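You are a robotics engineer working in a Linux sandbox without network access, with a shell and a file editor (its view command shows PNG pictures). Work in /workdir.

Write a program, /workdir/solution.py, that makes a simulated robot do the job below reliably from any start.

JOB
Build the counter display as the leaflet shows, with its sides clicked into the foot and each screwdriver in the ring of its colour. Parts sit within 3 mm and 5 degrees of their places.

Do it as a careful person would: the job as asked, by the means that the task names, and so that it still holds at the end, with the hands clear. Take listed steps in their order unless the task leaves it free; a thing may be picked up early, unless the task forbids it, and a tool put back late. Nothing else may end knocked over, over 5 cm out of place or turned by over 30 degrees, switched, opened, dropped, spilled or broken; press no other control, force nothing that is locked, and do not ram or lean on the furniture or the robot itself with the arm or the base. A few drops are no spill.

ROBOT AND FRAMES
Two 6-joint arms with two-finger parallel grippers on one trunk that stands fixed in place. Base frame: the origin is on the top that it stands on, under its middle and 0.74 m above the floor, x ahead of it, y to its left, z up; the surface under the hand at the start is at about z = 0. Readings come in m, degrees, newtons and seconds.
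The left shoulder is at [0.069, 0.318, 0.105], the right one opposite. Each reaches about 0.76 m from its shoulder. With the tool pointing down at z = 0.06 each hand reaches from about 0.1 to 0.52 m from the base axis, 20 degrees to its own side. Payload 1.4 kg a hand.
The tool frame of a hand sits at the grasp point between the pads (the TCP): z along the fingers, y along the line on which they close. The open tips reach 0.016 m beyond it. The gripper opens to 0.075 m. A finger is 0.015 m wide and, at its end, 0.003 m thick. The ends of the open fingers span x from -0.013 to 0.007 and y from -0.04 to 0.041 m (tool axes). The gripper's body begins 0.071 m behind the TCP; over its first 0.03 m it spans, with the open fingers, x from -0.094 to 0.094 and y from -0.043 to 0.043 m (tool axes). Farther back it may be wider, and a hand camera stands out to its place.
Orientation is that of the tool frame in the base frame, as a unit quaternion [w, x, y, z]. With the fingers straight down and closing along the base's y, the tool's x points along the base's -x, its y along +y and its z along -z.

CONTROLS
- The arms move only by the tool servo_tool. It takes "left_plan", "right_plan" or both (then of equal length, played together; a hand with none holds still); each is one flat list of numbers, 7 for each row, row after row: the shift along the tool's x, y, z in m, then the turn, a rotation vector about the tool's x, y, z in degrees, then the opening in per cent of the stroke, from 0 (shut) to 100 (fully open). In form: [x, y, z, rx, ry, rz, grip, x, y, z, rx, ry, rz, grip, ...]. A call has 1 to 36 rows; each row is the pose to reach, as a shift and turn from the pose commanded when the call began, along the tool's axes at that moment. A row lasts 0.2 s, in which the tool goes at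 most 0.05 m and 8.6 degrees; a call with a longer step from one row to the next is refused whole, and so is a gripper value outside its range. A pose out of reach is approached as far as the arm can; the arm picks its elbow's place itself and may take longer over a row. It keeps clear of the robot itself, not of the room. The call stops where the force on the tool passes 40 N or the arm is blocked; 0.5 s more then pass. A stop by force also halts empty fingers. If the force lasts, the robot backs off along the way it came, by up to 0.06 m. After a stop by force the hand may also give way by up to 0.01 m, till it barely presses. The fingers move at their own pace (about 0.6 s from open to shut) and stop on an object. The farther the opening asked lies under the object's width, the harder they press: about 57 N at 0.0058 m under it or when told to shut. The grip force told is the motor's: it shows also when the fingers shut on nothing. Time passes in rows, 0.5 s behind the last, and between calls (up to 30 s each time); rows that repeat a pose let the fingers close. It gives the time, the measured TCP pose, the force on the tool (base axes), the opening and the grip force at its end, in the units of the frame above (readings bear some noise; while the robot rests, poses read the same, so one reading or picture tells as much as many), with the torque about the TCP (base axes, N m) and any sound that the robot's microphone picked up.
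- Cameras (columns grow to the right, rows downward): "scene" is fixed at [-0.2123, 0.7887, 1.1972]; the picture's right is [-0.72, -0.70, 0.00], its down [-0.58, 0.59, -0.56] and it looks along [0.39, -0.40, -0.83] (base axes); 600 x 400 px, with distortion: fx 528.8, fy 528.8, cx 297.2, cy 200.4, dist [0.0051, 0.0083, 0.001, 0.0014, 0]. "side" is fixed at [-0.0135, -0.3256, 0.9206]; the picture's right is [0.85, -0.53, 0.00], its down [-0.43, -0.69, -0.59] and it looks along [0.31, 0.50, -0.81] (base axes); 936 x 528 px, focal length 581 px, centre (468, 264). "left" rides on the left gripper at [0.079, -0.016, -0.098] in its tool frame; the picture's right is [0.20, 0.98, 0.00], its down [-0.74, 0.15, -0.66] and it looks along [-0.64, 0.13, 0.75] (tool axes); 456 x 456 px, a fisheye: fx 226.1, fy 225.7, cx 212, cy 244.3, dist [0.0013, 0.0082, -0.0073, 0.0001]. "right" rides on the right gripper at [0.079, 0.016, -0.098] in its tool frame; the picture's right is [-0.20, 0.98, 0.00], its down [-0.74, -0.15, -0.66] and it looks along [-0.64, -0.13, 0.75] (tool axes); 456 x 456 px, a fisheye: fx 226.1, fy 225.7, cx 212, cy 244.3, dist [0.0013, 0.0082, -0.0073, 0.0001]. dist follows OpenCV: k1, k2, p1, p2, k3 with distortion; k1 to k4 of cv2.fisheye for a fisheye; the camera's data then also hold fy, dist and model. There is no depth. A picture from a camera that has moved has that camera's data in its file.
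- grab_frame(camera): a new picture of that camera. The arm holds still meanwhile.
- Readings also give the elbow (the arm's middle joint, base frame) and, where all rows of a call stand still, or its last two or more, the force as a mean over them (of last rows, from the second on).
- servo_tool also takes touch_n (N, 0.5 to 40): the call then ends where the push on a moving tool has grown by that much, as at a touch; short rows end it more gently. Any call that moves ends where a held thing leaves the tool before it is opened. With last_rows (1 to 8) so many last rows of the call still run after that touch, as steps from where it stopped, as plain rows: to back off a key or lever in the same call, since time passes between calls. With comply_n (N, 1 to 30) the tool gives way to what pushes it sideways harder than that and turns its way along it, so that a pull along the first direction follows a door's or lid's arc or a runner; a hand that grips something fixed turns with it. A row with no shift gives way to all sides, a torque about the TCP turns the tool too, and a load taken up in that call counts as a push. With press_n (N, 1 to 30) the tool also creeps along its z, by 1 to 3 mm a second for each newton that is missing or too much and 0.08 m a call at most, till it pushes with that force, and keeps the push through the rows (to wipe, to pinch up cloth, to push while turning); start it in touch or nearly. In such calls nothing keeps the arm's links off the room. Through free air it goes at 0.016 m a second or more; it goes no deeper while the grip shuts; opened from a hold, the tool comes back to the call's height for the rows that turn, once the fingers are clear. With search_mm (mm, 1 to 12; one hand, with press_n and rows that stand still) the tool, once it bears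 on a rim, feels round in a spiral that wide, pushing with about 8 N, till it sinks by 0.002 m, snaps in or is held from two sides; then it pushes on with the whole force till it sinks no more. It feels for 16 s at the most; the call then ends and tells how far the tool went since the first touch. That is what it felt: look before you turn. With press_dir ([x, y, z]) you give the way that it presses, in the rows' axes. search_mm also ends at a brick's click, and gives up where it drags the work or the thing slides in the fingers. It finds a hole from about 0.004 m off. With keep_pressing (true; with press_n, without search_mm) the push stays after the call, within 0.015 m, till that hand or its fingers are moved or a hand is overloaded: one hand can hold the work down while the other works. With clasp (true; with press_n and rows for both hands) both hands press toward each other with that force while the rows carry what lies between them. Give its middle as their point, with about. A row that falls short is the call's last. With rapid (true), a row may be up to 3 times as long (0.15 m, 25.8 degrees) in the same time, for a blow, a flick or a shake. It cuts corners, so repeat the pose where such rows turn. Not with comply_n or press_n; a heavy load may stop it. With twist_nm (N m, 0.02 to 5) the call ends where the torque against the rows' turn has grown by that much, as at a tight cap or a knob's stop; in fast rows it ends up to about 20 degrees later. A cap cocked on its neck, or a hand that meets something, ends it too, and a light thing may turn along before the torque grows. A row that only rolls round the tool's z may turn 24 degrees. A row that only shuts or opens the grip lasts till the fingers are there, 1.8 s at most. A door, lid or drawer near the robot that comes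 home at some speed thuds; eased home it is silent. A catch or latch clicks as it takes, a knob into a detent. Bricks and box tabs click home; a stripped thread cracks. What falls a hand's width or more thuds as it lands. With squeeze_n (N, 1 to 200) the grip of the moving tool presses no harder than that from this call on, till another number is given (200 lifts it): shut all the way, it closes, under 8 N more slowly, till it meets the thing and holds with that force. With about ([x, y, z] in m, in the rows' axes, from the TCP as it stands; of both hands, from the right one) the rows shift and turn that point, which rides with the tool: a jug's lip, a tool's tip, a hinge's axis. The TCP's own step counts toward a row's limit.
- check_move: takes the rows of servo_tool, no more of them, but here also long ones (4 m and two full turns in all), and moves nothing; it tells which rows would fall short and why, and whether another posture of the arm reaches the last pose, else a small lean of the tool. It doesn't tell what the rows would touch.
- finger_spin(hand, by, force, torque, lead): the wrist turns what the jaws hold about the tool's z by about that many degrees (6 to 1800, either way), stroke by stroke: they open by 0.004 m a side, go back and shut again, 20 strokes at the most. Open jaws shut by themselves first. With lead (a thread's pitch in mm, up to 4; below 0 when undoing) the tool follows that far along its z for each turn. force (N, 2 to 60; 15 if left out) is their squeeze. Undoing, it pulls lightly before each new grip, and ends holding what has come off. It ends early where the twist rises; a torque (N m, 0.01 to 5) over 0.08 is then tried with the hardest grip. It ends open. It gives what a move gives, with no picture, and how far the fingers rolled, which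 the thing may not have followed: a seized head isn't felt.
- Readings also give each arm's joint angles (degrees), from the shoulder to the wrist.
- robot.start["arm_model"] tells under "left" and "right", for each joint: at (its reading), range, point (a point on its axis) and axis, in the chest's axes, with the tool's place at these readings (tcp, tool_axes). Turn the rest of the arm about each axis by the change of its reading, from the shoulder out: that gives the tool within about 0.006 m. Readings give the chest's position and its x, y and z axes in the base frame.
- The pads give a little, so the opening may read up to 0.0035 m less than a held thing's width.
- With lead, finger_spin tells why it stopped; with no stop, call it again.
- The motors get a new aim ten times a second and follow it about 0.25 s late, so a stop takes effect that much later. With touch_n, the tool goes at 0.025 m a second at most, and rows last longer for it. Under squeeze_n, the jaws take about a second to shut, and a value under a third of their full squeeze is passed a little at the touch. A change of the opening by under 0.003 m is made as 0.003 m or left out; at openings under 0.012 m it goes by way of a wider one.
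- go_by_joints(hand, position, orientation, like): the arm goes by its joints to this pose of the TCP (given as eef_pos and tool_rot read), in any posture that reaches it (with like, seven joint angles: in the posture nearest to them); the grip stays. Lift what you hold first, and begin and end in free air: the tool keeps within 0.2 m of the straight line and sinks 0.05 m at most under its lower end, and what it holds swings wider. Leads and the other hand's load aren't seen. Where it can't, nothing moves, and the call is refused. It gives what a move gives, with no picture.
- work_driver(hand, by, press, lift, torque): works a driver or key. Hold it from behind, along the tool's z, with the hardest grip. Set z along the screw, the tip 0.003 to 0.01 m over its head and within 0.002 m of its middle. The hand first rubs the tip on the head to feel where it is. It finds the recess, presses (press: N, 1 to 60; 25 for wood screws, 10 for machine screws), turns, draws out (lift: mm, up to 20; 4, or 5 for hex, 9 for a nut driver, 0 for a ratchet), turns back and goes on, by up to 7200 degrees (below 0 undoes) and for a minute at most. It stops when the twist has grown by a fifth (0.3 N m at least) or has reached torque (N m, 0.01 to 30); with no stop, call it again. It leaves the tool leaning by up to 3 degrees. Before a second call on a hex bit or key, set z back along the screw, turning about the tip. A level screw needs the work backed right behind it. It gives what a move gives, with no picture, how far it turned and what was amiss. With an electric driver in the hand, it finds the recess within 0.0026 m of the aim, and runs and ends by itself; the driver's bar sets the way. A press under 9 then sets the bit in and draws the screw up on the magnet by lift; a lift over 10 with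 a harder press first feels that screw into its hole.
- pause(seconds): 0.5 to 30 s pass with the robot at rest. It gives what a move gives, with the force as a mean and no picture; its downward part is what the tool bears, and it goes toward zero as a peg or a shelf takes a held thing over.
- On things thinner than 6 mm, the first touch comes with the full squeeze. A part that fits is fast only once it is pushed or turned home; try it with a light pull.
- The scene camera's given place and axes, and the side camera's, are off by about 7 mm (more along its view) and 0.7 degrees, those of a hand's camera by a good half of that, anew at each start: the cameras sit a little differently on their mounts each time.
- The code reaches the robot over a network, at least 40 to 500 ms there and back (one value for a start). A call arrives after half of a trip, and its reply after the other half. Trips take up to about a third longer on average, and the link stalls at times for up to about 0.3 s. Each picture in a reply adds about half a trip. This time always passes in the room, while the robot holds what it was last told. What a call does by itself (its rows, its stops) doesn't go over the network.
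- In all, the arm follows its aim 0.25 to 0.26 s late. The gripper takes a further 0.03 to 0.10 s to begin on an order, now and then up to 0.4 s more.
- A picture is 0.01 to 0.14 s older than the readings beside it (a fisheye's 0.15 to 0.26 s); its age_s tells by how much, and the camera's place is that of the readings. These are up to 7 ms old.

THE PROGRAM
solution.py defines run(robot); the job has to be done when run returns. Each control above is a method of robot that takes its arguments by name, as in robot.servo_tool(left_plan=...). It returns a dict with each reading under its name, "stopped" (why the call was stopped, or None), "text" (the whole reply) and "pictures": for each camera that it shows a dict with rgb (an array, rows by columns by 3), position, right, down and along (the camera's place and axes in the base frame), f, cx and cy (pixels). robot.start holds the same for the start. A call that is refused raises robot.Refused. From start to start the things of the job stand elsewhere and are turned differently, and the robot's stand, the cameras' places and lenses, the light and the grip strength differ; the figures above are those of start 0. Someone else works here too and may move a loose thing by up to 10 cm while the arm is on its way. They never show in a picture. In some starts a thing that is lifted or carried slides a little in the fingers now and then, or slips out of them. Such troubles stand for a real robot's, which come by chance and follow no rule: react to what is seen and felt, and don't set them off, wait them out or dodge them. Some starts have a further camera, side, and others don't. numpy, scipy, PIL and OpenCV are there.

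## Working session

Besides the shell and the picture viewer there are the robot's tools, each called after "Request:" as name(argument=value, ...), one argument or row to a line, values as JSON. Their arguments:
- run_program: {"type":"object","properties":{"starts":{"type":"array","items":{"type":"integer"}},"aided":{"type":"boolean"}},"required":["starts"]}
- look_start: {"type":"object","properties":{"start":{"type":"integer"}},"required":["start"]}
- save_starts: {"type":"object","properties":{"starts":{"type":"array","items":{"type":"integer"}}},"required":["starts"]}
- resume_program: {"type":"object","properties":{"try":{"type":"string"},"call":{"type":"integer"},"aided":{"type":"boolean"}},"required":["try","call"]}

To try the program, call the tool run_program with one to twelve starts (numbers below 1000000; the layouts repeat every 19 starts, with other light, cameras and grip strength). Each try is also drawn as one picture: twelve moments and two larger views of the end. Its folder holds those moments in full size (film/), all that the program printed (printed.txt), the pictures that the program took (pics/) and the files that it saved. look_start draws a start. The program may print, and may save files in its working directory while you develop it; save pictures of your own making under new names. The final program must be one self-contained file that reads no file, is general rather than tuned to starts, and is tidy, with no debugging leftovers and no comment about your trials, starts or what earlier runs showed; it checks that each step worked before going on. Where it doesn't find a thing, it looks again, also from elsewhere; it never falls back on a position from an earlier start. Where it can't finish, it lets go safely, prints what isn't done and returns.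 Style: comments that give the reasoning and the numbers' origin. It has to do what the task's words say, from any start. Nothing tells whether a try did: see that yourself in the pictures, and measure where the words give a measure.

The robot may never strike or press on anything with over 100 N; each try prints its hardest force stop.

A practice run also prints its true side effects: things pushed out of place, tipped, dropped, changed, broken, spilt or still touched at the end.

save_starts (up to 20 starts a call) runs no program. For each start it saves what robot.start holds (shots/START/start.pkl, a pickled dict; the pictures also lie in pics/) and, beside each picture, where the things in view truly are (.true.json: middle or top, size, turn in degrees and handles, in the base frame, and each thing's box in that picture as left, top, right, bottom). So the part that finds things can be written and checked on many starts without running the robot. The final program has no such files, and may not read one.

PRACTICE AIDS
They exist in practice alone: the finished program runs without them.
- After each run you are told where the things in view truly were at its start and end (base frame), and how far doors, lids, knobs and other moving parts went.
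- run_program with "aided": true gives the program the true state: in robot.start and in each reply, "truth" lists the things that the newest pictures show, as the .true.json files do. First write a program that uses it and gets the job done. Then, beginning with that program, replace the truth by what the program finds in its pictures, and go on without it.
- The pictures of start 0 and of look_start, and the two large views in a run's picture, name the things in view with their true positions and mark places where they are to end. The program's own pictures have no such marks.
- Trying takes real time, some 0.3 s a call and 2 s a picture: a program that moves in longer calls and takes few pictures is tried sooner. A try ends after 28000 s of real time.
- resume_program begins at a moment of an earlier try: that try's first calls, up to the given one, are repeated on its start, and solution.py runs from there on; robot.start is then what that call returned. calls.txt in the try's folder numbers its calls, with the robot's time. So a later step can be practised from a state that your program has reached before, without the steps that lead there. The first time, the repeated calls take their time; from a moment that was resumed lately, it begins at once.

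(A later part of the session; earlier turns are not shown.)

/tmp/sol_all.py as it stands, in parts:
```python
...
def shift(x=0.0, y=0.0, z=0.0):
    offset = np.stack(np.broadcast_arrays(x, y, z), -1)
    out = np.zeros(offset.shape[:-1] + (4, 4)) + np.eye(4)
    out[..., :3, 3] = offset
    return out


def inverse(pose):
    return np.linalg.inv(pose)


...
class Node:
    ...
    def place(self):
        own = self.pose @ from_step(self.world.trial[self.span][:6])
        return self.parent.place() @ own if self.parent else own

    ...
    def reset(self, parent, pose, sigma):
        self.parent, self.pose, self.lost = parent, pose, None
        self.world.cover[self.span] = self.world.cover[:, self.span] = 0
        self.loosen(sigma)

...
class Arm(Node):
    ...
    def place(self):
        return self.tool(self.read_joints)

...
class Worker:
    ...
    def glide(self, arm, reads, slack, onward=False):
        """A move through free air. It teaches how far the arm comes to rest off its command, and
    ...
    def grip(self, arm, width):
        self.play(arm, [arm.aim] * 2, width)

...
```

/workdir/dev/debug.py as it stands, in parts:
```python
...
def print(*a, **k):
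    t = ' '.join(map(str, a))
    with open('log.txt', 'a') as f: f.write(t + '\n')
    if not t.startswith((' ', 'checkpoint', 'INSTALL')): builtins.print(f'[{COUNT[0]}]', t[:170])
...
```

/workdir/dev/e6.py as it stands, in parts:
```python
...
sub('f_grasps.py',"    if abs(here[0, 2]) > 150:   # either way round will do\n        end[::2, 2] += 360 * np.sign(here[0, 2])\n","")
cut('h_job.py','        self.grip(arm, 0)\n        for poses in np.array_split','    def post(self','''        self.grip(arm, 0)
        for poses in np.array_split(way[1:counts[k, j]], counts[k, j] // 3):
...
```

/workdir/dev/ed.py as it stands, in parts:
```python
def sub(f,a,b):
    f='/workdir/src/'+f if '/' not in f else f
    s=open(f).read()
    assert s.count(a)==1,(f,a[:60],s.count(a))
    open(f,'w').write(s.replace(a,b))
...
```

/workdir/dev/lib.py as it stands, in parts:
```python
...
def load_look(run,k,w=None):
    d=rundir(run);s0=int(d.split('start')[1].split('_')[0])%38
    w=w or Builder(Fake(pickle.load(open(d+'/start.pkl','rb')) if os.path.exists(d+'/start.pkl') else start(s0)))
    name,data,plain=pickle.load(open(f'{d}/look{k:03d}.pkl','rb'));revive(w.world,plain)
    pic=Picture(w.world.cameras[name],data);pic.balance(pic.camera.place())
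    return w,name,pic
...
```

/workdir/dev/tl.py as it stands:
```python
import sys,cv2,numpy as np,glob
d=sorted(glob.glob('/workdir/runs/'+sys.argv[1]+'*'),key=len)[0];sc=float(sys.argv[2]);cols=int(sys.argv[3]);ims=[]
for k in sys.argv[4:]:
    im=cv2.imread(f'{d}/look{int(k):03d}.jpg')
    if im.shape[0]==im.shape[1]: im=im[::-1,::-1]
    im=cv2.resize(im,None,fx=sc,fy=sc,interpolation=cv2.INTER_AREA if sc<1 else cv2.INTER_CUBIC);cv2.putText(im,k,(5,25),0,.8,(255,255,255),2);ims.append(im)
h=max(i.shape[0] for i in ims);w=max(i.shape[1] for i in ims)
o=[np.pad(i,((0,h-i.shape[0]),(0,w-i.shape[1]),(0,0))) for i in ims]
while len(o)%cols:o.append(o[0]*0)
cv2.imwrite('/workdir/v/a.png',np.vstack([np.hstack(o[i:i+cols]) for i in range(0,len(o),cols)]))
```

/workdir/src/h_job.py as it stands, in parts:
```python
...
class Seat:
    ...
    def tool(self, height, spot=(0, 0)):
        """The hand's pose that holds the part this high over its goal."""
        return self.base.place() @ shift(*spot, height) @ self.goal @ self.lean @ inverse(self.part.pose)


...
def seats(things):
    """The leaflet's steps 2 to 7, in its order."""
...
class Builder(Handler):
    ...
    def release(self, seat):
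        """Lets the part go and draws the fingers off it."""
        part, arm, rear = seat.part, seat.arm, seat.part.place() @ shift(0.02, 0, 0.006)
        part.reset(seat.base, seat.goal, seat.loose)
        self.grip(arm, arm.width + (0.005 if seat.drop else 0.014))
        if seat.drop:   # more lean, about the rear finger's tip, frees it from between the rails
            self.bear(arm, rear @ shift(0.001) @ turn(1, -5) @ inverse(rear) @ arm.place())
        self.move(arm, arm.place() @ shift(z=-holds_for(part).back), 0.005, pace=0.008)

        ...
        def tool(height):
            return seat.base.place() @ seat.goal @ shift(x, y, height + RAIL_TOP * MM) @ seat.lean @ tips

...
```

```bash
cd /workdir; sed -n '/INSTALL sign/,/DONE sign/p' runs/059_start130/log.txt | grep -v "in hand" | cut -c1-130 | head -50
```

```text
INSTALL sign t 416.1 call 187
 PICK sign left at [ 0. 10. 78.] z [ 0.   -0.34 -0.94] x [-0.    0.94 -0.34]
  look 72 left c193 t440 [-0.5  0.9  0.1 -0.1  0.  -0. ] foot:0.58/70 rest:0.99/101 leaflet:0.80/13 sign:0.87/68 first:0.93/61 sec
     found rest 1.28 [350.  79.   0.]
  look 73 left c193 t440 [ 0. -0. -0. -0.  0. -0.] foot:0.58/70 rest:0.98/101 leaflet:0.80/13 sign:0.88/67 first:0.92/60 second:0.
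  look 74 left c195 t443 [ 0.2  0.3 -0.   0.  -0.   0. ] foot:0.54/70 rest:0.96/99 leaflet:0.82/13 sign:0.86/61 first:0.91/61 seco
     found rest 1.28 [350.  79.   0.]
  look 75 left c195 t443 [ 0.   0.  -0.1 -0.  -0.  -0. ] foot:0.55/70 rest:0.96/99 leaflet:0.82/13 sign:0.86/61 first:0.92/61 seco
  look 76 left c197 t447 [-0.5 -1.3 -0.9 -0.  -0.1  0.1] foot:0.47/67 rest:0.99/63 leaflet:0.74/12 sign:0.83/73 first:0.98/35 seco
   clamp w 0.0043 [ 0.8  0.  -0.2  0.   0.   0. ]
  look 77 left c203 t456 [ 0.2  0.7  0.3 -0.   0.   0. ] foot:0.58/75 rest:0.98/68 leaflet:0.78/17 sign:0.93/74 first:0.92/50 seco
 MEET [-29.  -9. 108.  21.  52.  67.] at [  0. -90.  58.] z [0. 1. 0.] x [ 0.  0. -1.]
  look 78 left c206 t469 [-0. -0. -0. -0. -0. -0.] sign:0.94/74
  look 79 left c210 t478 [-0. -0. -0. -0. -0. -0.] sign:0.95/74
  look 80 right c211 t478 [-2.2 -1.   1.9 -0.2  0.2  0.2] blue:0.03/7 foot:0.58/43 rest:0.82/94 leaflet:0.66/29 sign:0.86/60 first
  look 81 right c212 t478 [-0.7 -0.1  0.3  0.   0.   0.1] blue:0.03/7 foot:0.53/43 rest:0.80/94 leaflet:0.63/29 sign:0.88/61 first
  look 82 right c214 t483 [-0.4 -0.3  0.5 -0.   0.2  0.1] blue:0.03/7 foot:0.55/46 rest:0.86/91 leaflet:0.63/34 sign:0.84/72 first
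  look 83 right c216 t486 [ 0.  -0.2  0.3 -0.1  0.  -0. ] red:0.29/7 foot:0.46/50 rest:0.80/91 leaflet:0.74/34 sign:0.75/117 first
   clamp w 0.0043 [-0.6  0.  -0.4 -0.   0.  -0. ]
  look 84 right c221 t494 [-0.1 -0.2  0.2 -0.   0.   0.1] red:0.35/7 orange:0.43/6 foot:0.49/50 rest:0.81/90 leaflet:0.66/34 sign:
checkpoint sign_above call 226 time 519.6
  look 85 right c227 t520 [-0.5 -2.3  2.  -0.1  0.2  0. ] leaflet:0.76/25 sign:0.62/88 first:0.98/51 second:0.83/34 three:0.88/71
  look 86 left c228 t520 [ 1.  -0.8  0.1 -0.  -0.1 -0.4] foot:0.58/30 rest:0.98/34 leaflet:0.47/46 sign:0.99/106 first:0.99/53 sec
     seen [ 2.5 -1.9 63.3  6.9 -2.2 53.6] rot [-2.5  0.7 -1.2]
  look 87 right c232 t525 [ 0.7 -1.1  0.5  0.   0.2  0.3] leaflet:0.77/24 sign:0.58/81 first:0.98/52 second:0.88/53 three:0.76/55
  look 88 left c233 t525 [ 0.1  0.1  0.2  0.1 -0.  -0.1] foot:0.61/30 rest:0.98/34 leaflet:0.60/59 sign:0.92/137 first:0.98/49 sec
     seen [-2.3  1.9 38.5 -5.8  1.9 39.3] rot [0.2 0.2 0.9]
     bear (0,) [-0.  -0.1 33.7  0.5 -0.1 35. ] rot [ 0.3 -0.2 -0.1] F [-0.6 -0.1 -0.1]
     bear () [-0.5 -0.7 39.   0.2 -0.7 38. ] rot [-0.3  0.1 -0.2] F [-0.9 -1.1 -2. ]
  look 89 right c244 t540 [ 0.2 -0.4  0.1 -0.1  0.3  0.1] leaflet:0.79/25 sign:0.53/84 first:1.00/50 second:0.74/48 three:0.84/51
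  look 90 left c245 t540 [-0.  0. -0.  0.  0.  0.] foot:0.65/30 rest:0.98/34 leaflet:0.48/45 sign:1.00/133 first:0.98/53 second:0.
     seen [ 0.2  1.3 43.2  0.6  1.3 45.3] rot [ 0.6 -0.5 -0.1]
     bear (0,) [ 1.1 -0.4 30.6  0.8 -0.4 30.4] rot [-0.1  0.   0.1] F [-0.3 -0.1 -0.2]
  look 91 right c250 t546 [0.2 0.  0.5 0.  0.  0.1] leaflet:0.84/26 sign:0.56/71 first:0.97/53 second:0.73/54 three:0.87/64
  look 92 left c251 t546 [-0.1  0.  -0.   0.  -0.  -0. ] foot:0.63/30 rest:0.98/34 leaflet:0.61/59 sign:0.89/131 first:0.96/48 sec
     seen [ 0.9 -0.  30.5  0.7 -0.  30.5] rot [0. 0. 0.]
     bear (np.float64(0.0),) [ 1.6  1.  26.4  1.2  0.9 30. ] rot [ 0.9 -0.7  0.1] F [0.  0.1 1.1]
     bear () [ 1.6 -0.3 37.7  1.3 -0.3 36.6] rot [-0.3  0.4  0.1] F [-1.3 -2.2 -2.4]
install: the sign jams
INSTALL sign t 555.4 call 256
checkpoint sign_above call 257 time 559.3
  look 93 right c258 t559 [-0.1 -0.8  1.   0.1  0.3  0.2] leaflet:0.82/24 sign:0.59/88 first:0.64/51 second:1.00/36 three:0.78/64
  look 94 left c259 t559 [-0.2  0.4  0.1  0.   0.1 -0. ] leaflet:0.44/50 rest:0.96/13 sign:1.00/109 first:0.99/53 second:0.95/74 t
checkpoint sign_above call 263 time 574.4
  look 95 right c264 t574 [-0.1 -0.2 -0.3  0.1 -0.   0.1] leaflet:0.68/24 sign:0.61/88 first:0.75/37 second:0.87/24 three:1.00/45
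  look 96 left c265 t574 [-0.5 -0.5 -0.3 -0.2  0.1 -0.1] leaflet:0.51/17 sign:1.00/115 first:0.93/83 second:0.97/76 three:0.89/236
     seen [ 0.8 -0.2 72.9 -0.  -0.2 72.2] rot [-0.2  1.   0.2]
  look 97 right c268 t579 [-0.5  0.7 -0.1  0.1 -0.  -0.1] leaflet:0.78/26 sign:0.60/77 first:0.92/27 second:0.76/50 three:0.87/58
  look 98 left c269 t579 [ 0.   0.1 -0.1  0.   0.  -0. ] leaflet:0.35/10 sign:1.00/116 first:0.93/83 second:0.98/76 three:0.89/237
     seen [ 1.9 -0.3 39.   3.2 -0.3 39.6] rot [ 0.2 -0.3 -0.3]
```

```bash
cd /workdir; sed -n '/INSTALL sign/,/DONE sign/p' runs/059_start137/log.txt | tail -n +112 | cut -c1-150 | head -50; python3 dev/tl.py 059_start137 0.7 3 109 110 111 114 117 120
```

```text
  look 121 right c367 t731 [-1.5 -1.  -0.7 -0.2  0.3  0.4] leaflet:1.00/26 sign:0.64/70 first:0.93/30 second:0.96/46 three:0.82/60 two:0.92/8 blue:0.7
     in hand w 0.0044 [-0.6 -0.4 -0.7 -0.4 -1.1  0. ]
checkpoint sign_above call 369 time 739.3
  look 122 right c370 t739 [-0.2 -0.7  0.3 -0.   0.   0.2] leaflet:0.95/16 sign:0.69/68 first:0.92/37 three:1.00/11
  look 123 left c371 t739 [ 0.3  0.2 -0.   0.1  0.3 -0.1] leaflet:0.74/23 sign:1.00/109 first:0.88/50 second:0.93/59 three:0.89/145
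     in hand w 0.0044 [-2.2 -0.2 -2.3  0.  -0.9  0.1]
     seen [-1.7 -2.3 94.   1.9 -2.4 98.8] rot [ 1.2 -1.  -0.9]
  look 124 right c376 t747 [ 0.5 -0.8  0.2 -0.1  0.   0.1] leaflet:0.94/25 sign:0.61/59 first:0.98/28 second:0.96/48 three:0.83/67 blue:0.77/14
  look 125 left c377 t747 [-0.2 -0.   0.  -0.  -0.   0. ] leaflet:0.64/15 sign:0.99/123 first:0.81/46 second:0.91/56 three:0.89/145
     in hand w 0.0044 [-1.7 -0.3 -1.2  0.2 -0.7 -0.1]
     seen [-0.3  1.5 33.2  0.9  1.5 31.1] rot [-0.5  0.  -0.3]
     bear (0,) [ 0.6  0.6 31.5  1.2  0.6 32.6] rot [ 0.3 -0.2 -0.2] F [2.8 2.7 0. ]
  look 126 right c381 t753 [ 0.4 -0.3  0.5  0.   0.   0.2] leaflet:0.93/25 sign:0.56/58 first:0.98/25 second:0.98/49 three:0.83/69 blue:0.83/15
  look 127 left c382 t753 [-0.2 -0.  -0.1 -0.   0.   0. ] leaflet:0.70/15 sign:1.00/123 first:0.79/46 second:0.92/55 three:0.88/145
     in hand w 0.0044 [-1.6 -0.3 -1.4  0.1 -0.7 -0.1]
     seen [-0.1  1.2 31.5 -0.2  1.2 32.5] rot [ 0.3 -0.1  0. ]
     bear (4,) [-1.8 -4.7  8.6 -2.3 -4.8 -0.5] rot [-2.4  2.1  0.1] F [-1.  -0.5  0.5]
  look 128 right c384 t760 [-1.1  2.4  0.6  0.4  0.  -0.3] leaflet:0.96/31 sign:0.55/53 first:0.82/23 second:0.88/69 three:0.88/84 blue:0.75/16
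  look 129 left c385 t760 [-0.1  0.2  0.2  0.1 -0.  -0. ] leaflet:0.70/26 sign:0.98/119 first:0.80/39 second:0.87/47 three:0.90/146
     in hand w 0.0044 [-1.  -0.6 -1.8  0.3 -1.2 -0.2]
     seen [ 0.3 -5.8  9.4  1.2 -6.   0.7] rot [-2.3  1.7 -0.3]
     bear (np.float64(0.0),) [ 0.1 -4.3  8.1  1.1 -4.3  2.5] rot [-1.5  1.7 -0.3] F [-1.3 -1.3 -1.5]
     bear (1.2,) [ 0.4 -2.3  1.4  0.7 -2.3 -0.6] rot [-0.5  0.5 -0.1] F [-2.  -1.6 -0.3]
  look 130 right c388 t766 [-0.3 -0.1 -0.2  0.1  0.1  0.1] leaflet:0.96/30 sign:0.52/48 first:0.84/23 second:0.85/71 three:0.80/52 blue:0.83/16
  look 131 left c389 t766 [-0.1  0.3  0.3  0.1 -0.  -0. ] leaflet:0.90/35 sign:0.97/119 first:0.78/39 second:0.91/45 three:0.89/145
     in hand w 0.0044 [-0.9 -0.6 -2.2  0.4 -1.2 -0.2]
     seen [ 0.8 -2.6  1.   1.3 -2.6 -1.2] rot [-0.6  0.5 -0.1]
     bear (1.2,) [ 0.6 -0.2 -0.7  0.5 -0.2 -0.9] rot [-0.  0.  0.] F [-2.1 -1.9 -0.3]
  look 132 right c395 t774 [-0.1  0.6 -0.1  0.1 -0.1  0. ] leaflet:0.97/30 sign:0.57/44 first:0.87/24 second:0.89/71 three:0.78/53 blue:0.75/16
  look 133 left c396 t774 [-0.   0.2  0.2  0.1 -0.   0. ] leaflet:0.89/35 sign:0.97/119 first:0.82/39 second:0.91/44 three:0.89/145 blue:0.82/6
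     in hand w 0.0044 [-0.8 -0.5 -2.3  0.6 -1.2 -0.2]
     seen [ 1.1 -0.7 -0.6  1.7 -0.7 -1.3] rot [-0.2  0.  -0.2]
checkpoint sign_in call 396 time 774.4
  look 134 left c400 t781 [-0.3  0.4  0.   0.1 -0.   0. ] leaflet:0.90/35 sign:0.98/132 first:0.84/39 second:0.91/44 three:0.90/145 blue:0.91/6
     confirm [ 0.4 -0.7 -0.8  0.4 -0.7 -0.9] rot [-0.   0.4  0. ]
 DONE sign [-0.  -0.7 -0.  -0.  -0.7 -0. ] rot [ 0.  0. -0.]
```

View /workdir/v/a.png

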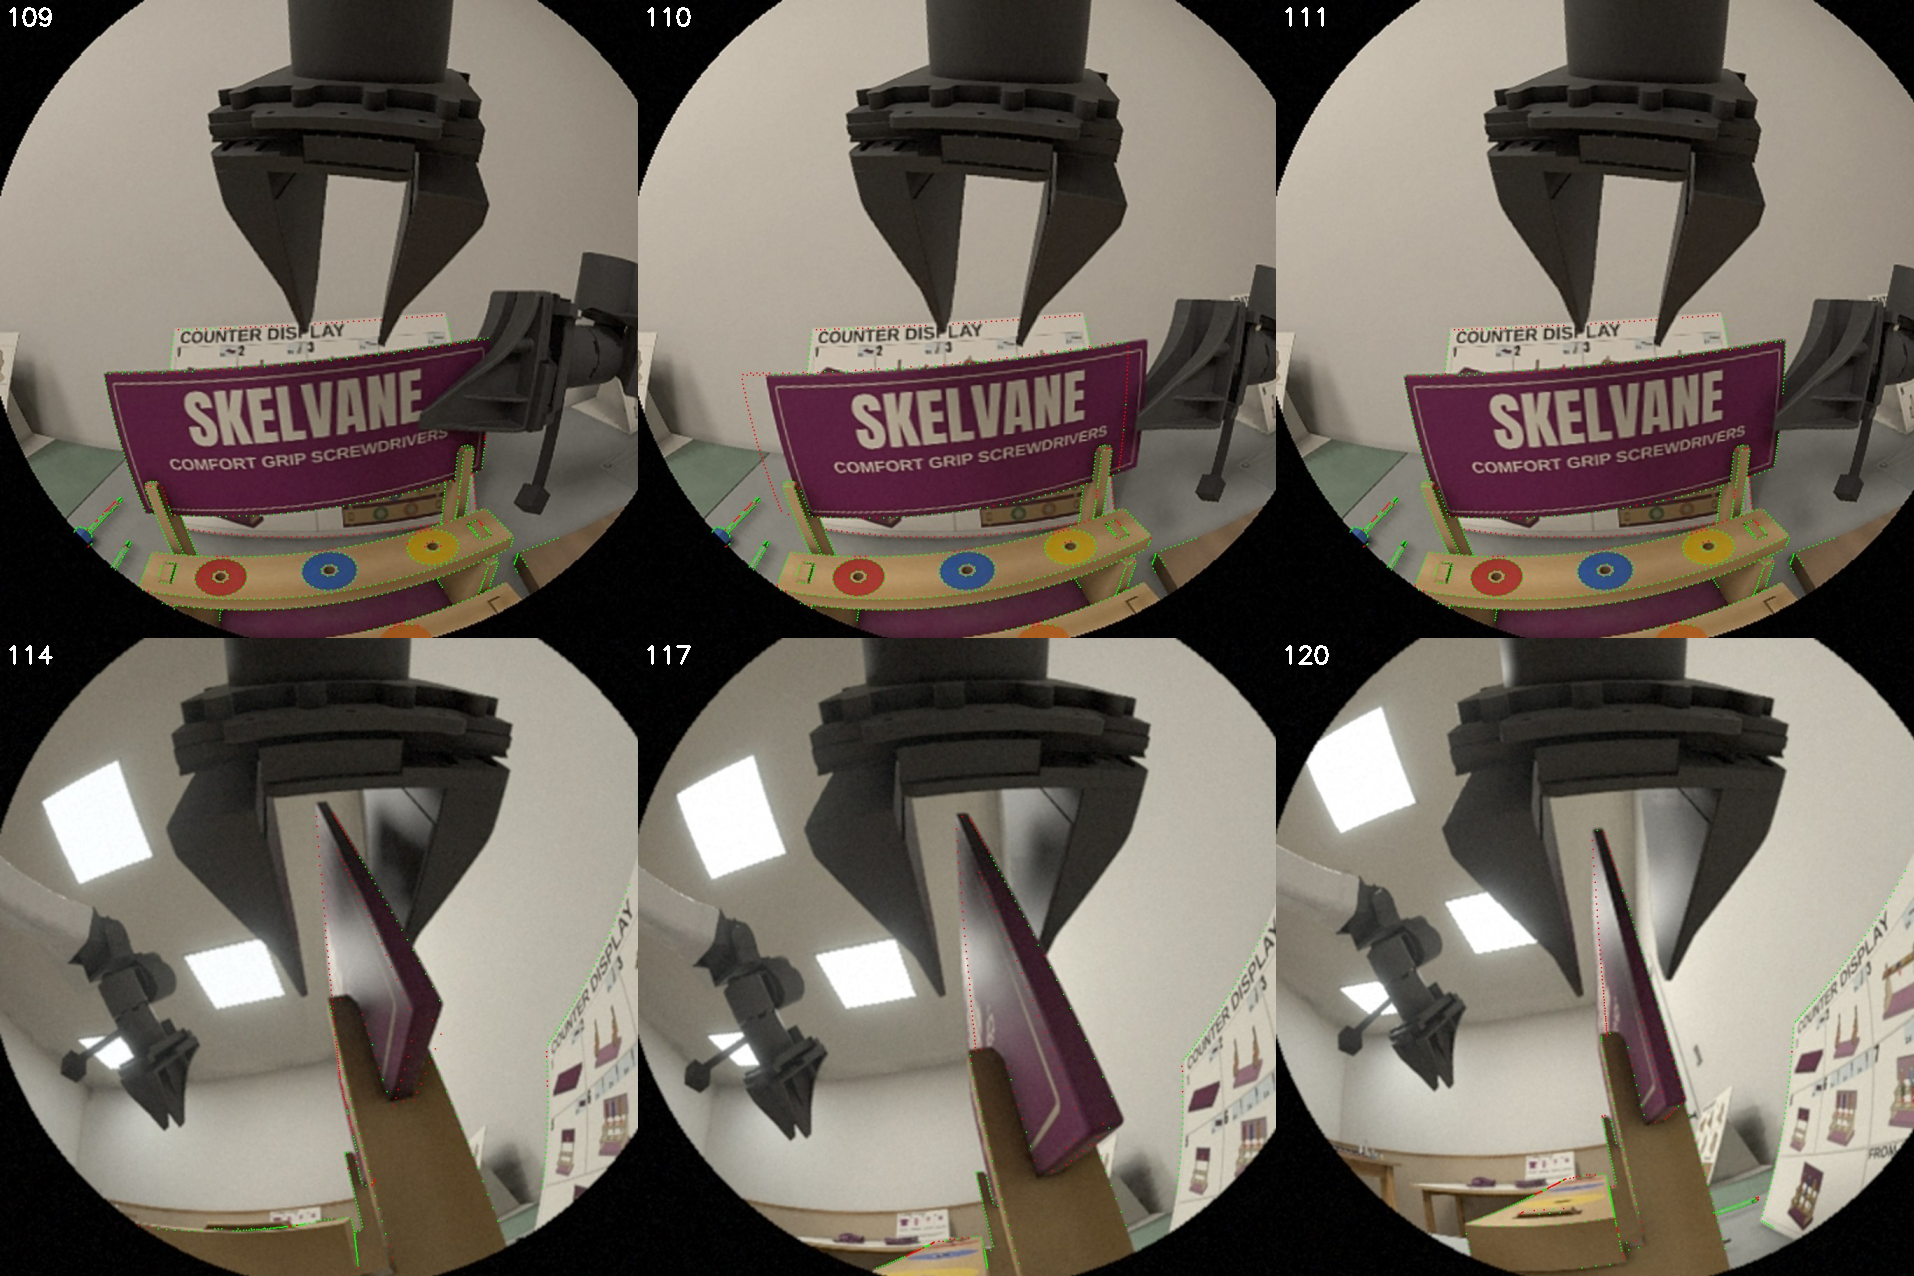

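```bash
cd /workdir; sed -n 1,215p src/f_grasps.py
```

```text
# ---------------------------------------------------------------------------------------------
# Ways to hold each part, and the choice among them
# ---------------------------------------------------------------------------------------------

TIP_REACH, TIP_FRONT = 0.016, 0.007   # the fingers' ends in the tool's z and x
LENS = (0.079, 0, -0.098)             # the hand's camera in the tool's axes
LET_GO = 0.011                        # so much wider than a thing the fingers open to lay it down
GOOD = 0.35   # a rating (see Space.rate) that leaves room for the errors of a real grip
BUILD_X, BUILD_HEADING = 0.33, -4   # the foot's x and heading at which the arms reach all of the display best


class Holds:
    """Tool poses in a thing's axes, each with a cost. `width` is the thing's between the pads,
    `opening` the fingers' on the way in, `lift` how far up it is free, `back` how far the hand
    draws back till the fingers are clear of it."""

    def __init__(self, poses, costs, width, opening, lift, back):
        self.poses, self.costs = poses, costs
        self.width, self.opening, self.lift, self.back = width, opening, lift, back


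def tilted(degrees):
    """Fingers down, then tilted toward +x; the camera is on the side of -x."""
    return turn(1, -degrees) @ DOWN


def tip_depth(tilt):
    """How far the fingers' ends lie under the TCP."""
    return TIP_REACH * np.cos(np.radians(tilt)) + TIP_FRONT * np.abs(np.sin(np.radians(tilt)))


def foot_holds():
    """By the 15 mm wall between a slot and the end. 11 mm deep, the finger in the slot is 6 mm thick."""
    end, way, tilt = grid([-1, 1], [0, 180], [-30, -15, 0, 15, 30])
    poses = shift(0, end * 0.1225, 0.015 + tip_depth(tilt)) @ turn(2, way) @ tilted(tilt)
    return Holds(poses, np.abs(tilt) / 100, 0.015, 0.021, 0.0, 0.03)


def side_holds():
    """By the upper step, right over the tab, so that the push for the click goes straight."""
    x, z, tilt = grid([-0.005, 0.003, 0.012, 0.02], [0.08, 0.088, 0.096], np.arange(10, 56, 5))
    costs = np.abs(tilt - 30) / 60 + np.abs(x) * 10 + (z > 0.09) * 0.15
    return Holds(shift(x, 0, z) @ tilted(tilt), costs, 0.009, 0.032, 0.03, 0.04)


def rail_holds(lower, narrow):
    """Across its width, with the tips just over the table. The lower rail ends 10 mm before the upper
    one, where a finger is 12 to 18 mm thick: it is taken less deep, with the fingers' thick backs raised.
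    The narrow holds get into a gap of 10 mm, or take an end that sticks out."""
    y, way, tilt = grid(np.arange(-5 - 2 * narrow, 6 + 2 * narrow) * 0.015, [-90, 90],
                        [-5, 5, 15, 25] if lower else np.arange(-30, 41, 10))
    # Gripped a little toward the camera's far end, both slots are in the picture.
    costs = np.abs(y + 0.015 * np.sign(way)) * 8 + np.abs(tilt) / (40 if lower else 100)
    poses = shift(0, y, (0.006 if lower or narrow else 0.003) + tip_depth(tilt)) @ turn(2, way) @ tilted(tilt)
    return Holds(poses, costs, 0.04, 0.045 if narrow else 0.058, 0.025, 0.025)


def sign_holds():
    """By its upper edge or its ends. Off the middle, its weight twists it in the pads."""
    y, z, way, tilt = grid(np.arange(-0.11, 0.111, 0.02), [0.058, 0.078, 0.098], [-90, 90], np.arange(-30, 101, 10))
    # The fingers reach at most 45 mm in over an edge, and don't lie along one.
    along = np.sign(way) * np.sin(np.radians(tilt))
    depth = np.minimum((0.11 - z) / np.maximum(np.cos(np.radians(tilt)), 1e-3), (0.13 + y * np.sign(along)) / (np.abs(along) + 1e-3))
    keep = (depth < 0.045) & ((z < 0.09) | (np.abs(tilt) < 75))
    return Holds((shift(0, y, z) @ turn(2, way) @ tilted(tilt))[keep], np.abs(y[keep]) * 3, 0.005, 0.032, 0.042, 0.06)


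def astride(shape, places, opening):
    """Tool poses astride a lying driver at these places along it, with the tips 2 mm over the table.
    Beside something tall the hand also leans sideways. Gives each one's place, tilt and lean, too."""
    along, way, tilt, lean = grid(places, [0, 180], [-46, -33, -20, -10, 0, 10, 20, 27, 33, 46], [0, -13, 13, -26, 26])
    height = 0.002 + tip_depth(tilt) * np.cos(np.radians(lean)) + (opening / 2 + 0.002) * np.abs(np.sin(np.radians(lean)))
    lying = (shift(-along, 0, 0.0125) @ turn(0, lean) @ turn(1, -tilt)
             @ up((height - 0.0125) / np.cos(np.radians(tilt))) @ turn(2, way) @ DOWN)
    return inverse(shape.stances[0][0]) @ lying, along, tilt, lean


def driver_holds(shape):
    """By the handle's thick part, across the corners that stand out as it lies. The steepest tilts
    are for the very end of an arm's reach."""
    poses, along, tilt, lean = astride(shape, [0.031] if shape.butt < 0.08 else [0.055, 0.071], 0.044)
    # The fingers should point toward the tip, so that the hand slopes down when the driver is
    # upright, and the handle should not hide the shaft from the hand's camera.
    eyes = carry(poses, LENS)
    covered = np.clip(0.0125 * eyes[:, 2] / (eyes[:, 0] - 0.0125) / shape.shaft, 0, 1)
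    costs = (np.abs(tilt - 23) / 100 + np.abs(along - 0.55 * shape.butt) * 5 + np.abs(lean) / 25 + 0.5 * covered ** 2
             + (np.abs(tilt) > 40) + (np.abs(lean) > 20))
    return Holds(poses, costs, 0.027, 0.044, 0.03, 0.035)


def shaft_holds(shape):
    """For a driver whose handle lies against something: beside the thin shaft there is room for the
    fingers. They stay 2 mm off the handle, and behind the blade."""
    poses, along, tilt, lean = astride(shape, -np.arange(0.014, shape.shaft - 0.012, 0.012)[:4], 0.016)
    spheres = arm_spheres(0.016)[-1]
    clear = (box_distance(carry(poses, spheres[:, :3]) - shape.boxes[0, 0], shape.boxes[0, 1]) - spheres[:, 3]).min(1) > 0.002
    return Holds(poses[clear], (np.abs(tilt) / 100 + np.abs(lean) / 50 - 5 * along)[clear], 0.0055, 0.016, 0.03, 0.035)


def holds_for(thing, narrow=False):
    if thing.name in DRIVERS:
        return shaft_holds(thing.shape) if narrow else driver_holds(thing.shape)
    if thing.name in RINGS:
        return rail_holds(thing.name == "two-hole rail", narrow)
    return sign_holds() if thing.name == "sign" else side_holds()


def up(height):
    return shift(z=height)


def worth(*ratings):
    """Ratings of the stages of one plan as one number: mostly the worst counts."""
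    least = np.minimum.reduce(np.broadcast_arrays(*ratings))
    return np.where(least > 0, least + sum(ratings) / (2 * len(ratings)), -np.inf)


def footprint(thing, levels):
    """Points round a thing that lies on each of these level poses, just clear of what it lies on."""
    outline = np.unique(carry(thing.shape.stances[0][0], thing.shape.skin(0.02))[:, :2].round(4), axis=0)
    return carry(levels, np.c_[outline, np.full(len(outline), 0.013)])


def floor_room(world, points, ignore):
    """The room round each set of points in a stack, the arms left aside."""
    return Space(world, world.arms["left"], 0, ignore=ignore, others=False).distance(points, np.zeros(points.shape[1]))


def free_spots(world, thing):
    """Level poses on the table where the thing could lie, the nearest first."""
    rng, count = world.rng, 1500
    level = thing.place() @ inverse(thing.shape.stances[0][0])
    here = [*level[:2, 3], heading(level[:3, 0])]
    low, high = [0.095, world.breadth[0], -np.inf], [0.48, world.breadth[1], np.inf]
    rows = np.vstack([np.clip(here + rng.normal(size=(count, 3)) * [0.05, 0.05, 20], low, high),
                      rng.uniform([*low[:2], here[2] - 180], [*high[:2], here[2] + 180], (count, 3))])
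    rows = rows[np.argsort(np.linalg.norm((rows - here) * [1, 1, 0.002], axis=1))]
    levels = shift(rows[:, 0], rows[:, 1]) @ turn(2, rows[:, 2])
    return levels[floor_room(world, footprint(thing, levels), [thing]) > 0.012]


def turning_way(world):
    """A way for the foot to slide till it faces the robot: to a pivot, round it, and on to where the
    arms can build. Gives its poses, and for each loose part in that way the poses where it could lie."""
    foot, rng, count = world.things["foot"], world.rng, 3000
    loose = [thing for thing in world.known() if thing.name in (*RINGS, *DRIVERS)]
    here = np.tile([*foot.place()[:2, 3], heading(foot.place()[:3, 0])], (count, 1))
    pivot = here + rng.normal(size=(count, 3)) * [0.04, 0.04, 0]
    end = np.minimum(pivot, 0.38) * [0, 1, 0] + [BUILD_X, 0, BUILD_HEADING] + rng.normal(size=(count, 3)) * [0.012, 0.02, 2]
    corners = [here, pivot, np.c_[pivot[:, :2], end[:, 2]], end]
    rows = np.concatenate([np.linspace(a, b, steps + 1, axis=1)[:, 1:] for a, b, steps in
                           zip(corners, corners[1:], (3, int(abs(here[0, 2]) / 10) + 1, 3))], 1)
    ways = shift(rows[..., 0], rows[..., 1]) @ turn(2, rows[..., 2])
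    points = footprint(foot, ways).reshape(count, -1, 3)
    room = floor_room(world, points, [foot, *loose])
    gaps = np.array([thing.distance(points).min(1) for thing in loose])
    blocking = gaps < 0.004
    length = sum(np.linalg.norm((b - a)[:, :2], axis=1) for a, b in zip(corners, corners[1:]))
    # A part that has to be laid aside counts as much as 25 mm of room.
    scores = (np.minimum(room, np.where(blocking, FAR, gaps).min(0)) + room - 0.025 * blocking.sum(0)
              - 0.05 * length - 0.2 * np.abs(end[:, 0] - BUILD_X) - (room < 0.004))
    spots = {thing: free_spots(world, thing) for thing in loose}
    for _ in range(40):
        best, asides = scores.argmax(), {}
        if room[best] < 0.004:
            break
        way = np.concatenate([[foot.place()], ways[best]])
        for thing, blocks in zip(loose, blocking):
            if blocks[best]:
                swept = carry(way[0] @ inverse(way), footprint(thing, spots[thing]).reshape(-1, 3))
                clear = foot.distance(swept).min(0).reshape(len(spots[thing]), -1).min(1, initial=FAR) > 0.015
                asides[thing] = spots[thing][clear][:30] @ thing.shape.stances[0][0]
                scores[blocks] -= 0.003 * (not clear.any())
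        if all(map(len, asides.values())):
            return way, asides
        scores[best] = -1
    raise Trouble("there is no room to turn the foot")


class Planner:
    """Rates the ways to bring one thing to one of its goals (true poses), coming down from `rise`
    over it. Where no hold serves from end to end, a panel changes hands, and a rail or a driver is
    laid down on the way and taken anew."""

    def __init__(self, world, thing, goals, rise, ignore=(), narrow=False):
        self.world, self.thing, self.holds = world, thing, holds_for(thing, narrow)
        self.goals, self.rise, self.ignore = goals, rise, [thing, *ignore]
        self.arms = list(world.arms.values())
        self.fits = self.clear_of_itself()
        # By arm and hold: how it would do at the best of the goals.
        self.wanted = np.array([np.minimum(self.places(arm, self.holds.poses).max(1), self.fits) for arm in self.arms])

    def space(self, arm, width, **options):
        return Space(self.world, arm, width, others=False, **{"ignore": [self.thing], **options})

    def places(self, arm, holds):
        """Ratings by hold and goal."""
        tools = (self.goals @ holds[:, None]).reshape(-1, 4, 4)
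        space = self.space(arm, self.holds.width + 0.008, ignore=self.ignore)
        return space.rate(up(self.rise) @ tools, tools, up(self.rise / 2) @ tools,
                          tools @ shift(z=-self.holds.back)).reshape(len(holds), -1)

    def picks(self, arm, places, holds, opening=None):
        """Ratings for taking the thing up or laying it down, by hold and place."""
        tools = (places @ holds[:, None]).reshape(-1, 4, 4)
        return self.space(arm, opening or self.holds.opening).rate(
            tools, tools @ shift(z=-self.holds.back), up(self.holds.lift) @ tools, need=0.001).reshape(len(holds), -1)

    def clear_of_itself(self):
        """Ratings of the room between the hand's body and the thing, by hold."""
        spheres = self.space(self.arms[0], self.holds.opening).spheres[-1]
        spheres, boxes = spheres[spheres[:, 2] < -0.07], self.thing.shape.boxes
        points = carry(self.holds.poses, spheres[:, :3])[:, :, None] - boxes[:, 0]
        return np.minimum(((box_distance(points, boxes[:, 1]).min(2) - spheres[:, 3]).min(1) - 0.002) / 0.008, 1)
```

```bash
cd /workdir/dev; cat > t101.py <<'E'
from lib import *
w,name,pic=load_look('059_start137',110)
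G=np.loadtxt('../runs/059_start137/glide.txt');arm=w.arms['right'];seat=w.seats[4];goal=w.things['foot'].place()@seat.goals[0]
for g in G[(G[:,0]>=296)&(G[:,0]<=345)&(G[:,1]==1)]:
    q0,a0,a1,q1=g[8:14],g[14:20],g[20:26],g[26:32]
    f=lambda q:(inverse(goal)@arm.tool(q))
    print(int(g[0]),'way %.0f'%g[2],'from',(f(q0)[:3,3]*1e3).round(1),'aim0',(f(a0)[:3,3]*1e3).round(1),'aim1',(f(a1)[:3,3]*1e3).round(1),'end',(f(q1)[:3,3]*1e3).round(1),'z',f(q0)[:3,2].round(3),'y',f(q0)[:3,1].round(3),g[32:35])
E
python3 t101.py; sed -n '/INSTALL sign t 642/,/look 121/p' ../runs/059_start137/log.txt | cut -c1-150
```

```text
296 way 1 from [  0.2 -89.4  65.2] aim0 [ -0.  -89.2  65.7] aim1 [ -0.4 -88.8  66.6] end [  0.2 -89.4  65.3] z [0.01 0.98 0.17] y [-1.    0.01  0.01] [ 0.2 -0.3 -2.2]
297 way 1 from [  0.2 -89.4  65.3] aim0 [ -0.1 -89.1  65.9] aim1 [ -0.4 -88.8  66.6] end [  0.1 -89.3  66.4] z [0.01 0.98 0.17] y [-1.    0.01  0.01] [ 1.2 -0.9 -2.2]
301 way 23 from [ -0.4 -89.2  61.3] aim0 [ -0.5 -88.4  43.7] aim1 [ -0.6 -88.9  66.6] end [  0.2 -89.   68.1] z [0.01 0.99 0.16] y [-1.    0.01  0.02] [ 0.9  0.3 -2. ]
302 way 2 from [  0.2 -89.   68.1] aim0 [  0.2 -89.   68.1] aim1 [ -0.6 -88.9  66.7] end [ -0.3 -88.6  70.2] z [0.01 0.99 0.17] y [-1.    0.01  0.01] [ 2.   1.4 -0.7]
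303 way 2 from [ -0.3 -88.6  70.2] aim0 [ -0.4 -88.7  68.6] aim1 [ -0.5 -88.9  66.8] end [ -0.5 -88.8  69.9] z [0.01 0.98 0.18] y [-1.    0.01  0.01] [3.  2.2 0.1]
304 way 2 from [ -0.5 -88.8  69.9] aim0 [ -0.6 -88.8  68.4] aim1 [ -0.5 -88.9  66.8] end [ -0.6 -88.9  69.3] z [0.01 0.98 0.18] y [-1.    0.01  0.01] [ 3.2  3.1 -0.8]
307 way 59 from [ -2.3 -88.4  58.1] aim0 [ -0.6 -88.5  43.9] aim1 [  -2.6 -147.5   48.3] end [  -5.8 -143.9   53.4] z [0.01 0.99 0.17] y [-1.    0.    0.02] [2.2 4.  0.2]
308 way 7 from [  -5.8 -143.9   53.4] aim0 [  -5.8 -143.9   53.4] aim1 [  -2.4 -147.9   48.7] end [  -4.  -148.    51.6] z [-0.    0.98  0.18] y [-1.   -0.    0.01] [ 1.8  1.4 -1. ]
312 way 40 from [  -3.9 -148.2   51.5] aim0 [  -3.5 -148.    50.7] aim1 [  -4.  -187.5   44.6] end [  -1.8 -187.1   43.3] z [0.   0.98 0.17] y [-1.   -0.    0.01] [ 1.6  2.  -0.7]
315 way 30 from [  -2.4 -187.4   42.9] aim0 [  -1.8 -187.1   43.3] aim1 [  -0.5 -217.    38.1] end [  -0.7 -216.5   38.8] z [0.   0.99 0.16] y [-1.   -0.    0.02] [ 1.5  2.5 -0.1]
317 way 49 from [  -0.7 -216.5   38.8] aim0 [  -0.7 -216.5   38.8] aim1 [   2.1 -168.3   47.2] end [  -1.1 -172.2   53.7] z [0.01 0.98 0.18] y [-1.    0.01 -0.  ] [-2.3 -2.3 -0.9]
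318 way 8 from [  -1.1 -172.2   53.7] aim0 [  -1.1 -172.2   53.7] aim1 [   1.7 -168.3   47.2] end [   1.9 -168.4   46.7] z [0.   0.98 0.18] y [-1.    0.01 -0.01] [-1.7 -2.3 -1.1]
320 way 60 from [   1.9 -168.4   46.7] aim0 [   1.8 -168.4   46.8] aim1 [   0.5 -109.1   57.1] end [  -0.4 -108.7   58.3] z [0.01 0.98 0.17] y [-1.    0.01  0.  ] [-3.  -3.3 -1.2]
322 way 3 from [  -0.4 -108.7   58.3] aim0 [  -0.4 -108.7   58.3] aim1 [   0.6 -108.7   56. ] end [   0.7 -107.9   56.3] z [0.01 0.98 0.17] y [-1.    0.01  0.  ] [-1.7 -3.  -0.2]
325 way 42 from [   1.  -107.5   56.1] aim0 [   0.6 -108.2   56.2] aim1 [   0.9 -107.5   98.1] end [   3.6 -105.5   68.3] z [0.01 0.98 0.17] y [-1.    0.01 -0.01] [-0.7 -0.4 -3.1]
328 way 60 from [   1.1 -107.8   57.5] aim0 [   1.  -107.8   56.5] aim1 [   1.  -167.    46.4] end [   3.5 -164.2   39.6] z [0.01 0.99 0.17] y [-1.    0.01 -0.01] [ 2.1  2.3 -1. ]
329 way 8 from [   3.5 -164.2   39.6] aim0 [   3.5 -164.2   39.6] aim1 [   1.1 -167.2   46.7] end [   0.5 -168.1   45.2] z [0.01 0.99 0.16] y [-1.    0.01 -0.  ] [ 1.   2.2 -0.6]
332 way 40 from [   0.5 -168.1   45.2] aim0 [   0.7 -167.8   45.6] aim1 [   0.6 -207.5   38.4] end [   1.2 -208.5   40.1] z [-0.    0.98  0.17] y [-1.    0.   -0.01] [ 2.5  1.6 -0.7]
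334 way 21 from [   1.3 -208.6   40.1] aim0 [   1.2 -208.5   40.1] aim1 [   0.4 -217.    59.5] end [   0.1 -217.7   60.4] z [0.01 0.98 0.17] y [-1.    0.01 -0.01] [ 1.2  1.5 -0.3]
336 way 49 from [   0.1 -217.7   60.4] aim0 [   0.1 -217.7   60.4] aim1 [   0.6 -168.6   67.5] end [  -0.5 -170.4   73. ] z [0.   0.98 0.18] y [-1.    0.01 -0.02] [ 0.8 -0.7  0.9]
337 way 6 from [  -0.5 -170.4   73. ] aim0 [  -0.5 -170.4   73. ] aim1 [   0.4 -168.4   67.7] end [  -0.9 -168.4   68.9] z [0.04 0.98 0.17] y [-1.    0.04  0.01] [-0.1  0.   2. ]
339 way 62 from [  -0.9 -168.4   68.9] aim0 [  -0.4 -168.4   68.5] aim1 [   1.5 -107.5   78.4] end [   1.9 -107.8   76.5] z [0.03 0.98 0.17] y [-1.    0.03  0.01] [-3.6 -3.1 -0.9]
341 way 2 from [   1.9 -107.8   76.5] aim0 [   1.9 -107.8   76.5] aim1 [   1.5 -107.6   78.1] end [   2.9 -107.3   78.8] z [0.04 0.98 0.17] y [-1.    0.04  0.  ] [-1.3 -2.1  0.5]
342 way 1 from [   2.9 -107.3   78.8] aim0 [   2.2 -107.4   78.4] aim1 [   1.5 -107.7   78. ] end [   2.3 -106.8   78.8] z [0.04 0.99 0.17] y [-1.    0.04 -0.  ] [1.  0.7 0.1]
343 way 1 from [   2.3 -106.8   78.8] aim0 [   1.9 -107.2   78.5] aim1 [   1.5 -107.7   78. ] end [   1.9 -107.1   77.5] z [0.04 0.99 0.16] y [-1.    0.04 -0.  ] [2.7 1.5 0. ]
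INSTALL sign t 642.1 call 312
 PICK sign right at [  0. -90.  58.] z [0.   0.98 0.17] x [ 0.    0.17 -0.98]
  look 112 right c316 t650 [ 1.2 -0.7 -0.3 -0.   0.2  0.3] leaflet:0.90/33 sign:0.62/52 first:0.85/14 second:0.87/85 three:0.94/23 two:0.84/8 blue:0.7
  look 113 right c319 t655 [-1.4  1.4  0.4  0.   0.1 -0. ] leaflet:0.98/31 sign:0.58/58 first:0.94/20 second:0.84/80 three:1.00/31 blue:0.65/12
  look 114 right c321 t658 [ 0.3  1.4  0.7  0.  -0.1  0.1] sign:0.28/112 leaflet:0.94/26 first:0.92/26 second:0.82/55 three:0.89/33
   clamp w 0.0044 [ 0.1  0.  -0.8 -0.   0.   0. ]
     bear () [  0.6 -19.    0.2   1.7 -19.   -1. ] rot [-0.3 -0.3 -0.3] F [-0.8 -1.1  0. ]
install: the right arm was held up 30 mm from its aim
INSTALL sign t 677.3 call 332
 PICK sign right at [  0. -90.  78.] z [0.   0.98 0.17] x [ 0.    0.17 -0.98]
  look 115 right c335 t680 [ 0.4 -0.5  0.8  0.1  0.2  0.3] leaflet:0.94/29 sign:0.81/55 first:0.98/14 second:0.93/68 three:0.96/29
  look 116 right c338 t685 [-0.7  0.9 -0.9 -0.1 -0.1 -0.1] leaflet:0.97/28 sign:0.53/60 first:0.85/21 second:0.69/59 three:0.67/23
  look 117 right c340 t688 [-0.4  0.5  0.1  0.   0.1  0.1] sign:0.41/91 leaflet:0.95/23 first:0.88/26 second:0.75/36 three:0.69/20
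   clamp w 0.0044 [-0.6  0.  -0.5 -0.  -0.1  0. ]
     bear () [ -2.  -18.6   0.8   2.8 -18.7  -2. ] rot [-0.7  0.3 -1.3] F [2.7 1.9 1.2]
install: the right arm was held up 31 mm from its aim
INSTALL sign t 709.3 call 353
 PICK sign right at [   0. -110.   58.] z [0. 1. 0.] x [ 0.  0. -1.]
  look 118 right c356 t713 [ 0.3 -0.7  0.6 -0.   0.1  0.3] leaflet:0.88/33 sign:0.78/52 first:0.81/17 second:0.91/87 three:0.80/28 two:0.59/50 yellow:
  look 119 right c359 t718 [-1.3  1.1 -0.3 -0.1 -0.1 -0. ] two:0.31/24 leaflet:0.94/33 sign:0.72/58 first:0.88/19 second:0.89/81 three:0.81/34 yellow:
  look 120 right c361 t722 [ 0.1  0.6  0.9  0.3  0.  -0.1] sign:0.33/73 leaflet:0.99/32 first:0.84/23 second:0.73/69 three:0.82/51 blue:0.87/17
   clamp w 0.0046 [-0.4  0.  -0.9 -0.  -0.4 -0. ]
  look 121 right c367 t731 [-1.5 -1.  -0.7 -0.2  0.3  0.4] leaflet:1.00/26 sign:0.64/70 first:0.93/30 second:0.96/46 three:0.82/60 two:0.92/8 blue:0.7
```

```bash
cd /workdir; grep -n "flat" src/b_shapes.py | cut -c1-160; python3 - <<'E'
exec(open('dev/ed.py').read())
sub('h_job.py','''        """Lets the part go and draws the fingers off it."""
        part, arm, rear = seat.part, seat.arm, seat.part.place() @ shift(0.02, 0, 0.006)
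        part.reset(seat.base, seat.goal, seat.loose)
        self.grip(arm, arm.width + (0.005 if seat.drop else 0.014))
''','''        """Lets the part go and draws the fingers off it. They open most for the sign: a stretched arm
        strays 6 mm on the way back, and a finger that brushed the sign would drag it along its forks."""
        part, arm, rear = seat.part, seat.arm, seat.part.place() @ shift(0.02, 0, 0.006)
        part.reset(seat.base, seat.goal, seat.loose)
        self.grip(arm, arm.width + (0.005 if seat.drop else 0.03 if part.name == "sign" else 0.014))
''')
E
for r in runs/059_start*; do echo "$(basename $r) $(grep -c 'SEARCH' $r/log.txt) search, $(grep -c PRESS $r/log.txt) press, $(grep -c ' LAY' $r/log.txt) lay, $(grep -c 'bear' $r/log.txt) bear, $(grep -c refit $r/log.txt) refit, looks $(grep -c '  look' $r/log.txt); $(grep -h 'heard\|   call' $r/log.txt | grep -v snap | cut -c1-80 | tr '\n' ';')"; done; dev/build.sh dev/x0.py
```

```text
22:        self.flat = False                # a plain thin board, with its faces toward x
41:        """A flat part: corners of one face, anticlockwise about `depth`, which leads to the other."""
169:    shape.flat, shape.stances = True, [(shift(z=5 * MM), spread(0.7, (0.3, 2.5, 0)))]
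186:    """z runs from the handle's front face toward its butt; lying on a flat, x is up."""
059_start126 0 search, 0 press, 1 lay, 47 bear, 2 refit, looks 182; 
059_start127 0 search, 0 press, 0 lay, 56 bear, 3 refit, looks 185; 
059_start128 0 search, 0 press, 0 lay, 42 bear, 2 refit, looks 177; 
059_start129 0 search, 0 press, 1 lay, 43 bear, 2 refit, looks 172; 
059_start130 0 search, 0 press, 1 lay, 50 bear, 4 refit, looks 190; 
059_start131 0 search, 0 press, 2 lay, 43 bear, 2 refit, looks 185; 
059_start133 0 search, 0 press, 2 lay, 53 bear, 1 refit, looks 202; 
059_start134 0 search, 0 press, 1 lay, 55 bear, 4 refit, looks 190; 
059_start135 0 search, 0 press, 2 lay, 47 bear, 4 refit, looks 198; 
059_start136 0 search, 0 press, 0 lay, 44 bear, 1 refit, looks 176; 
059_start137 0 search, 0 press, 2 lay, 63 bear, 6 refit, looks 225; 
059_start138 0 search, 0 press, 0 lay, 43 bear, 1 refit, looks 157; 
```

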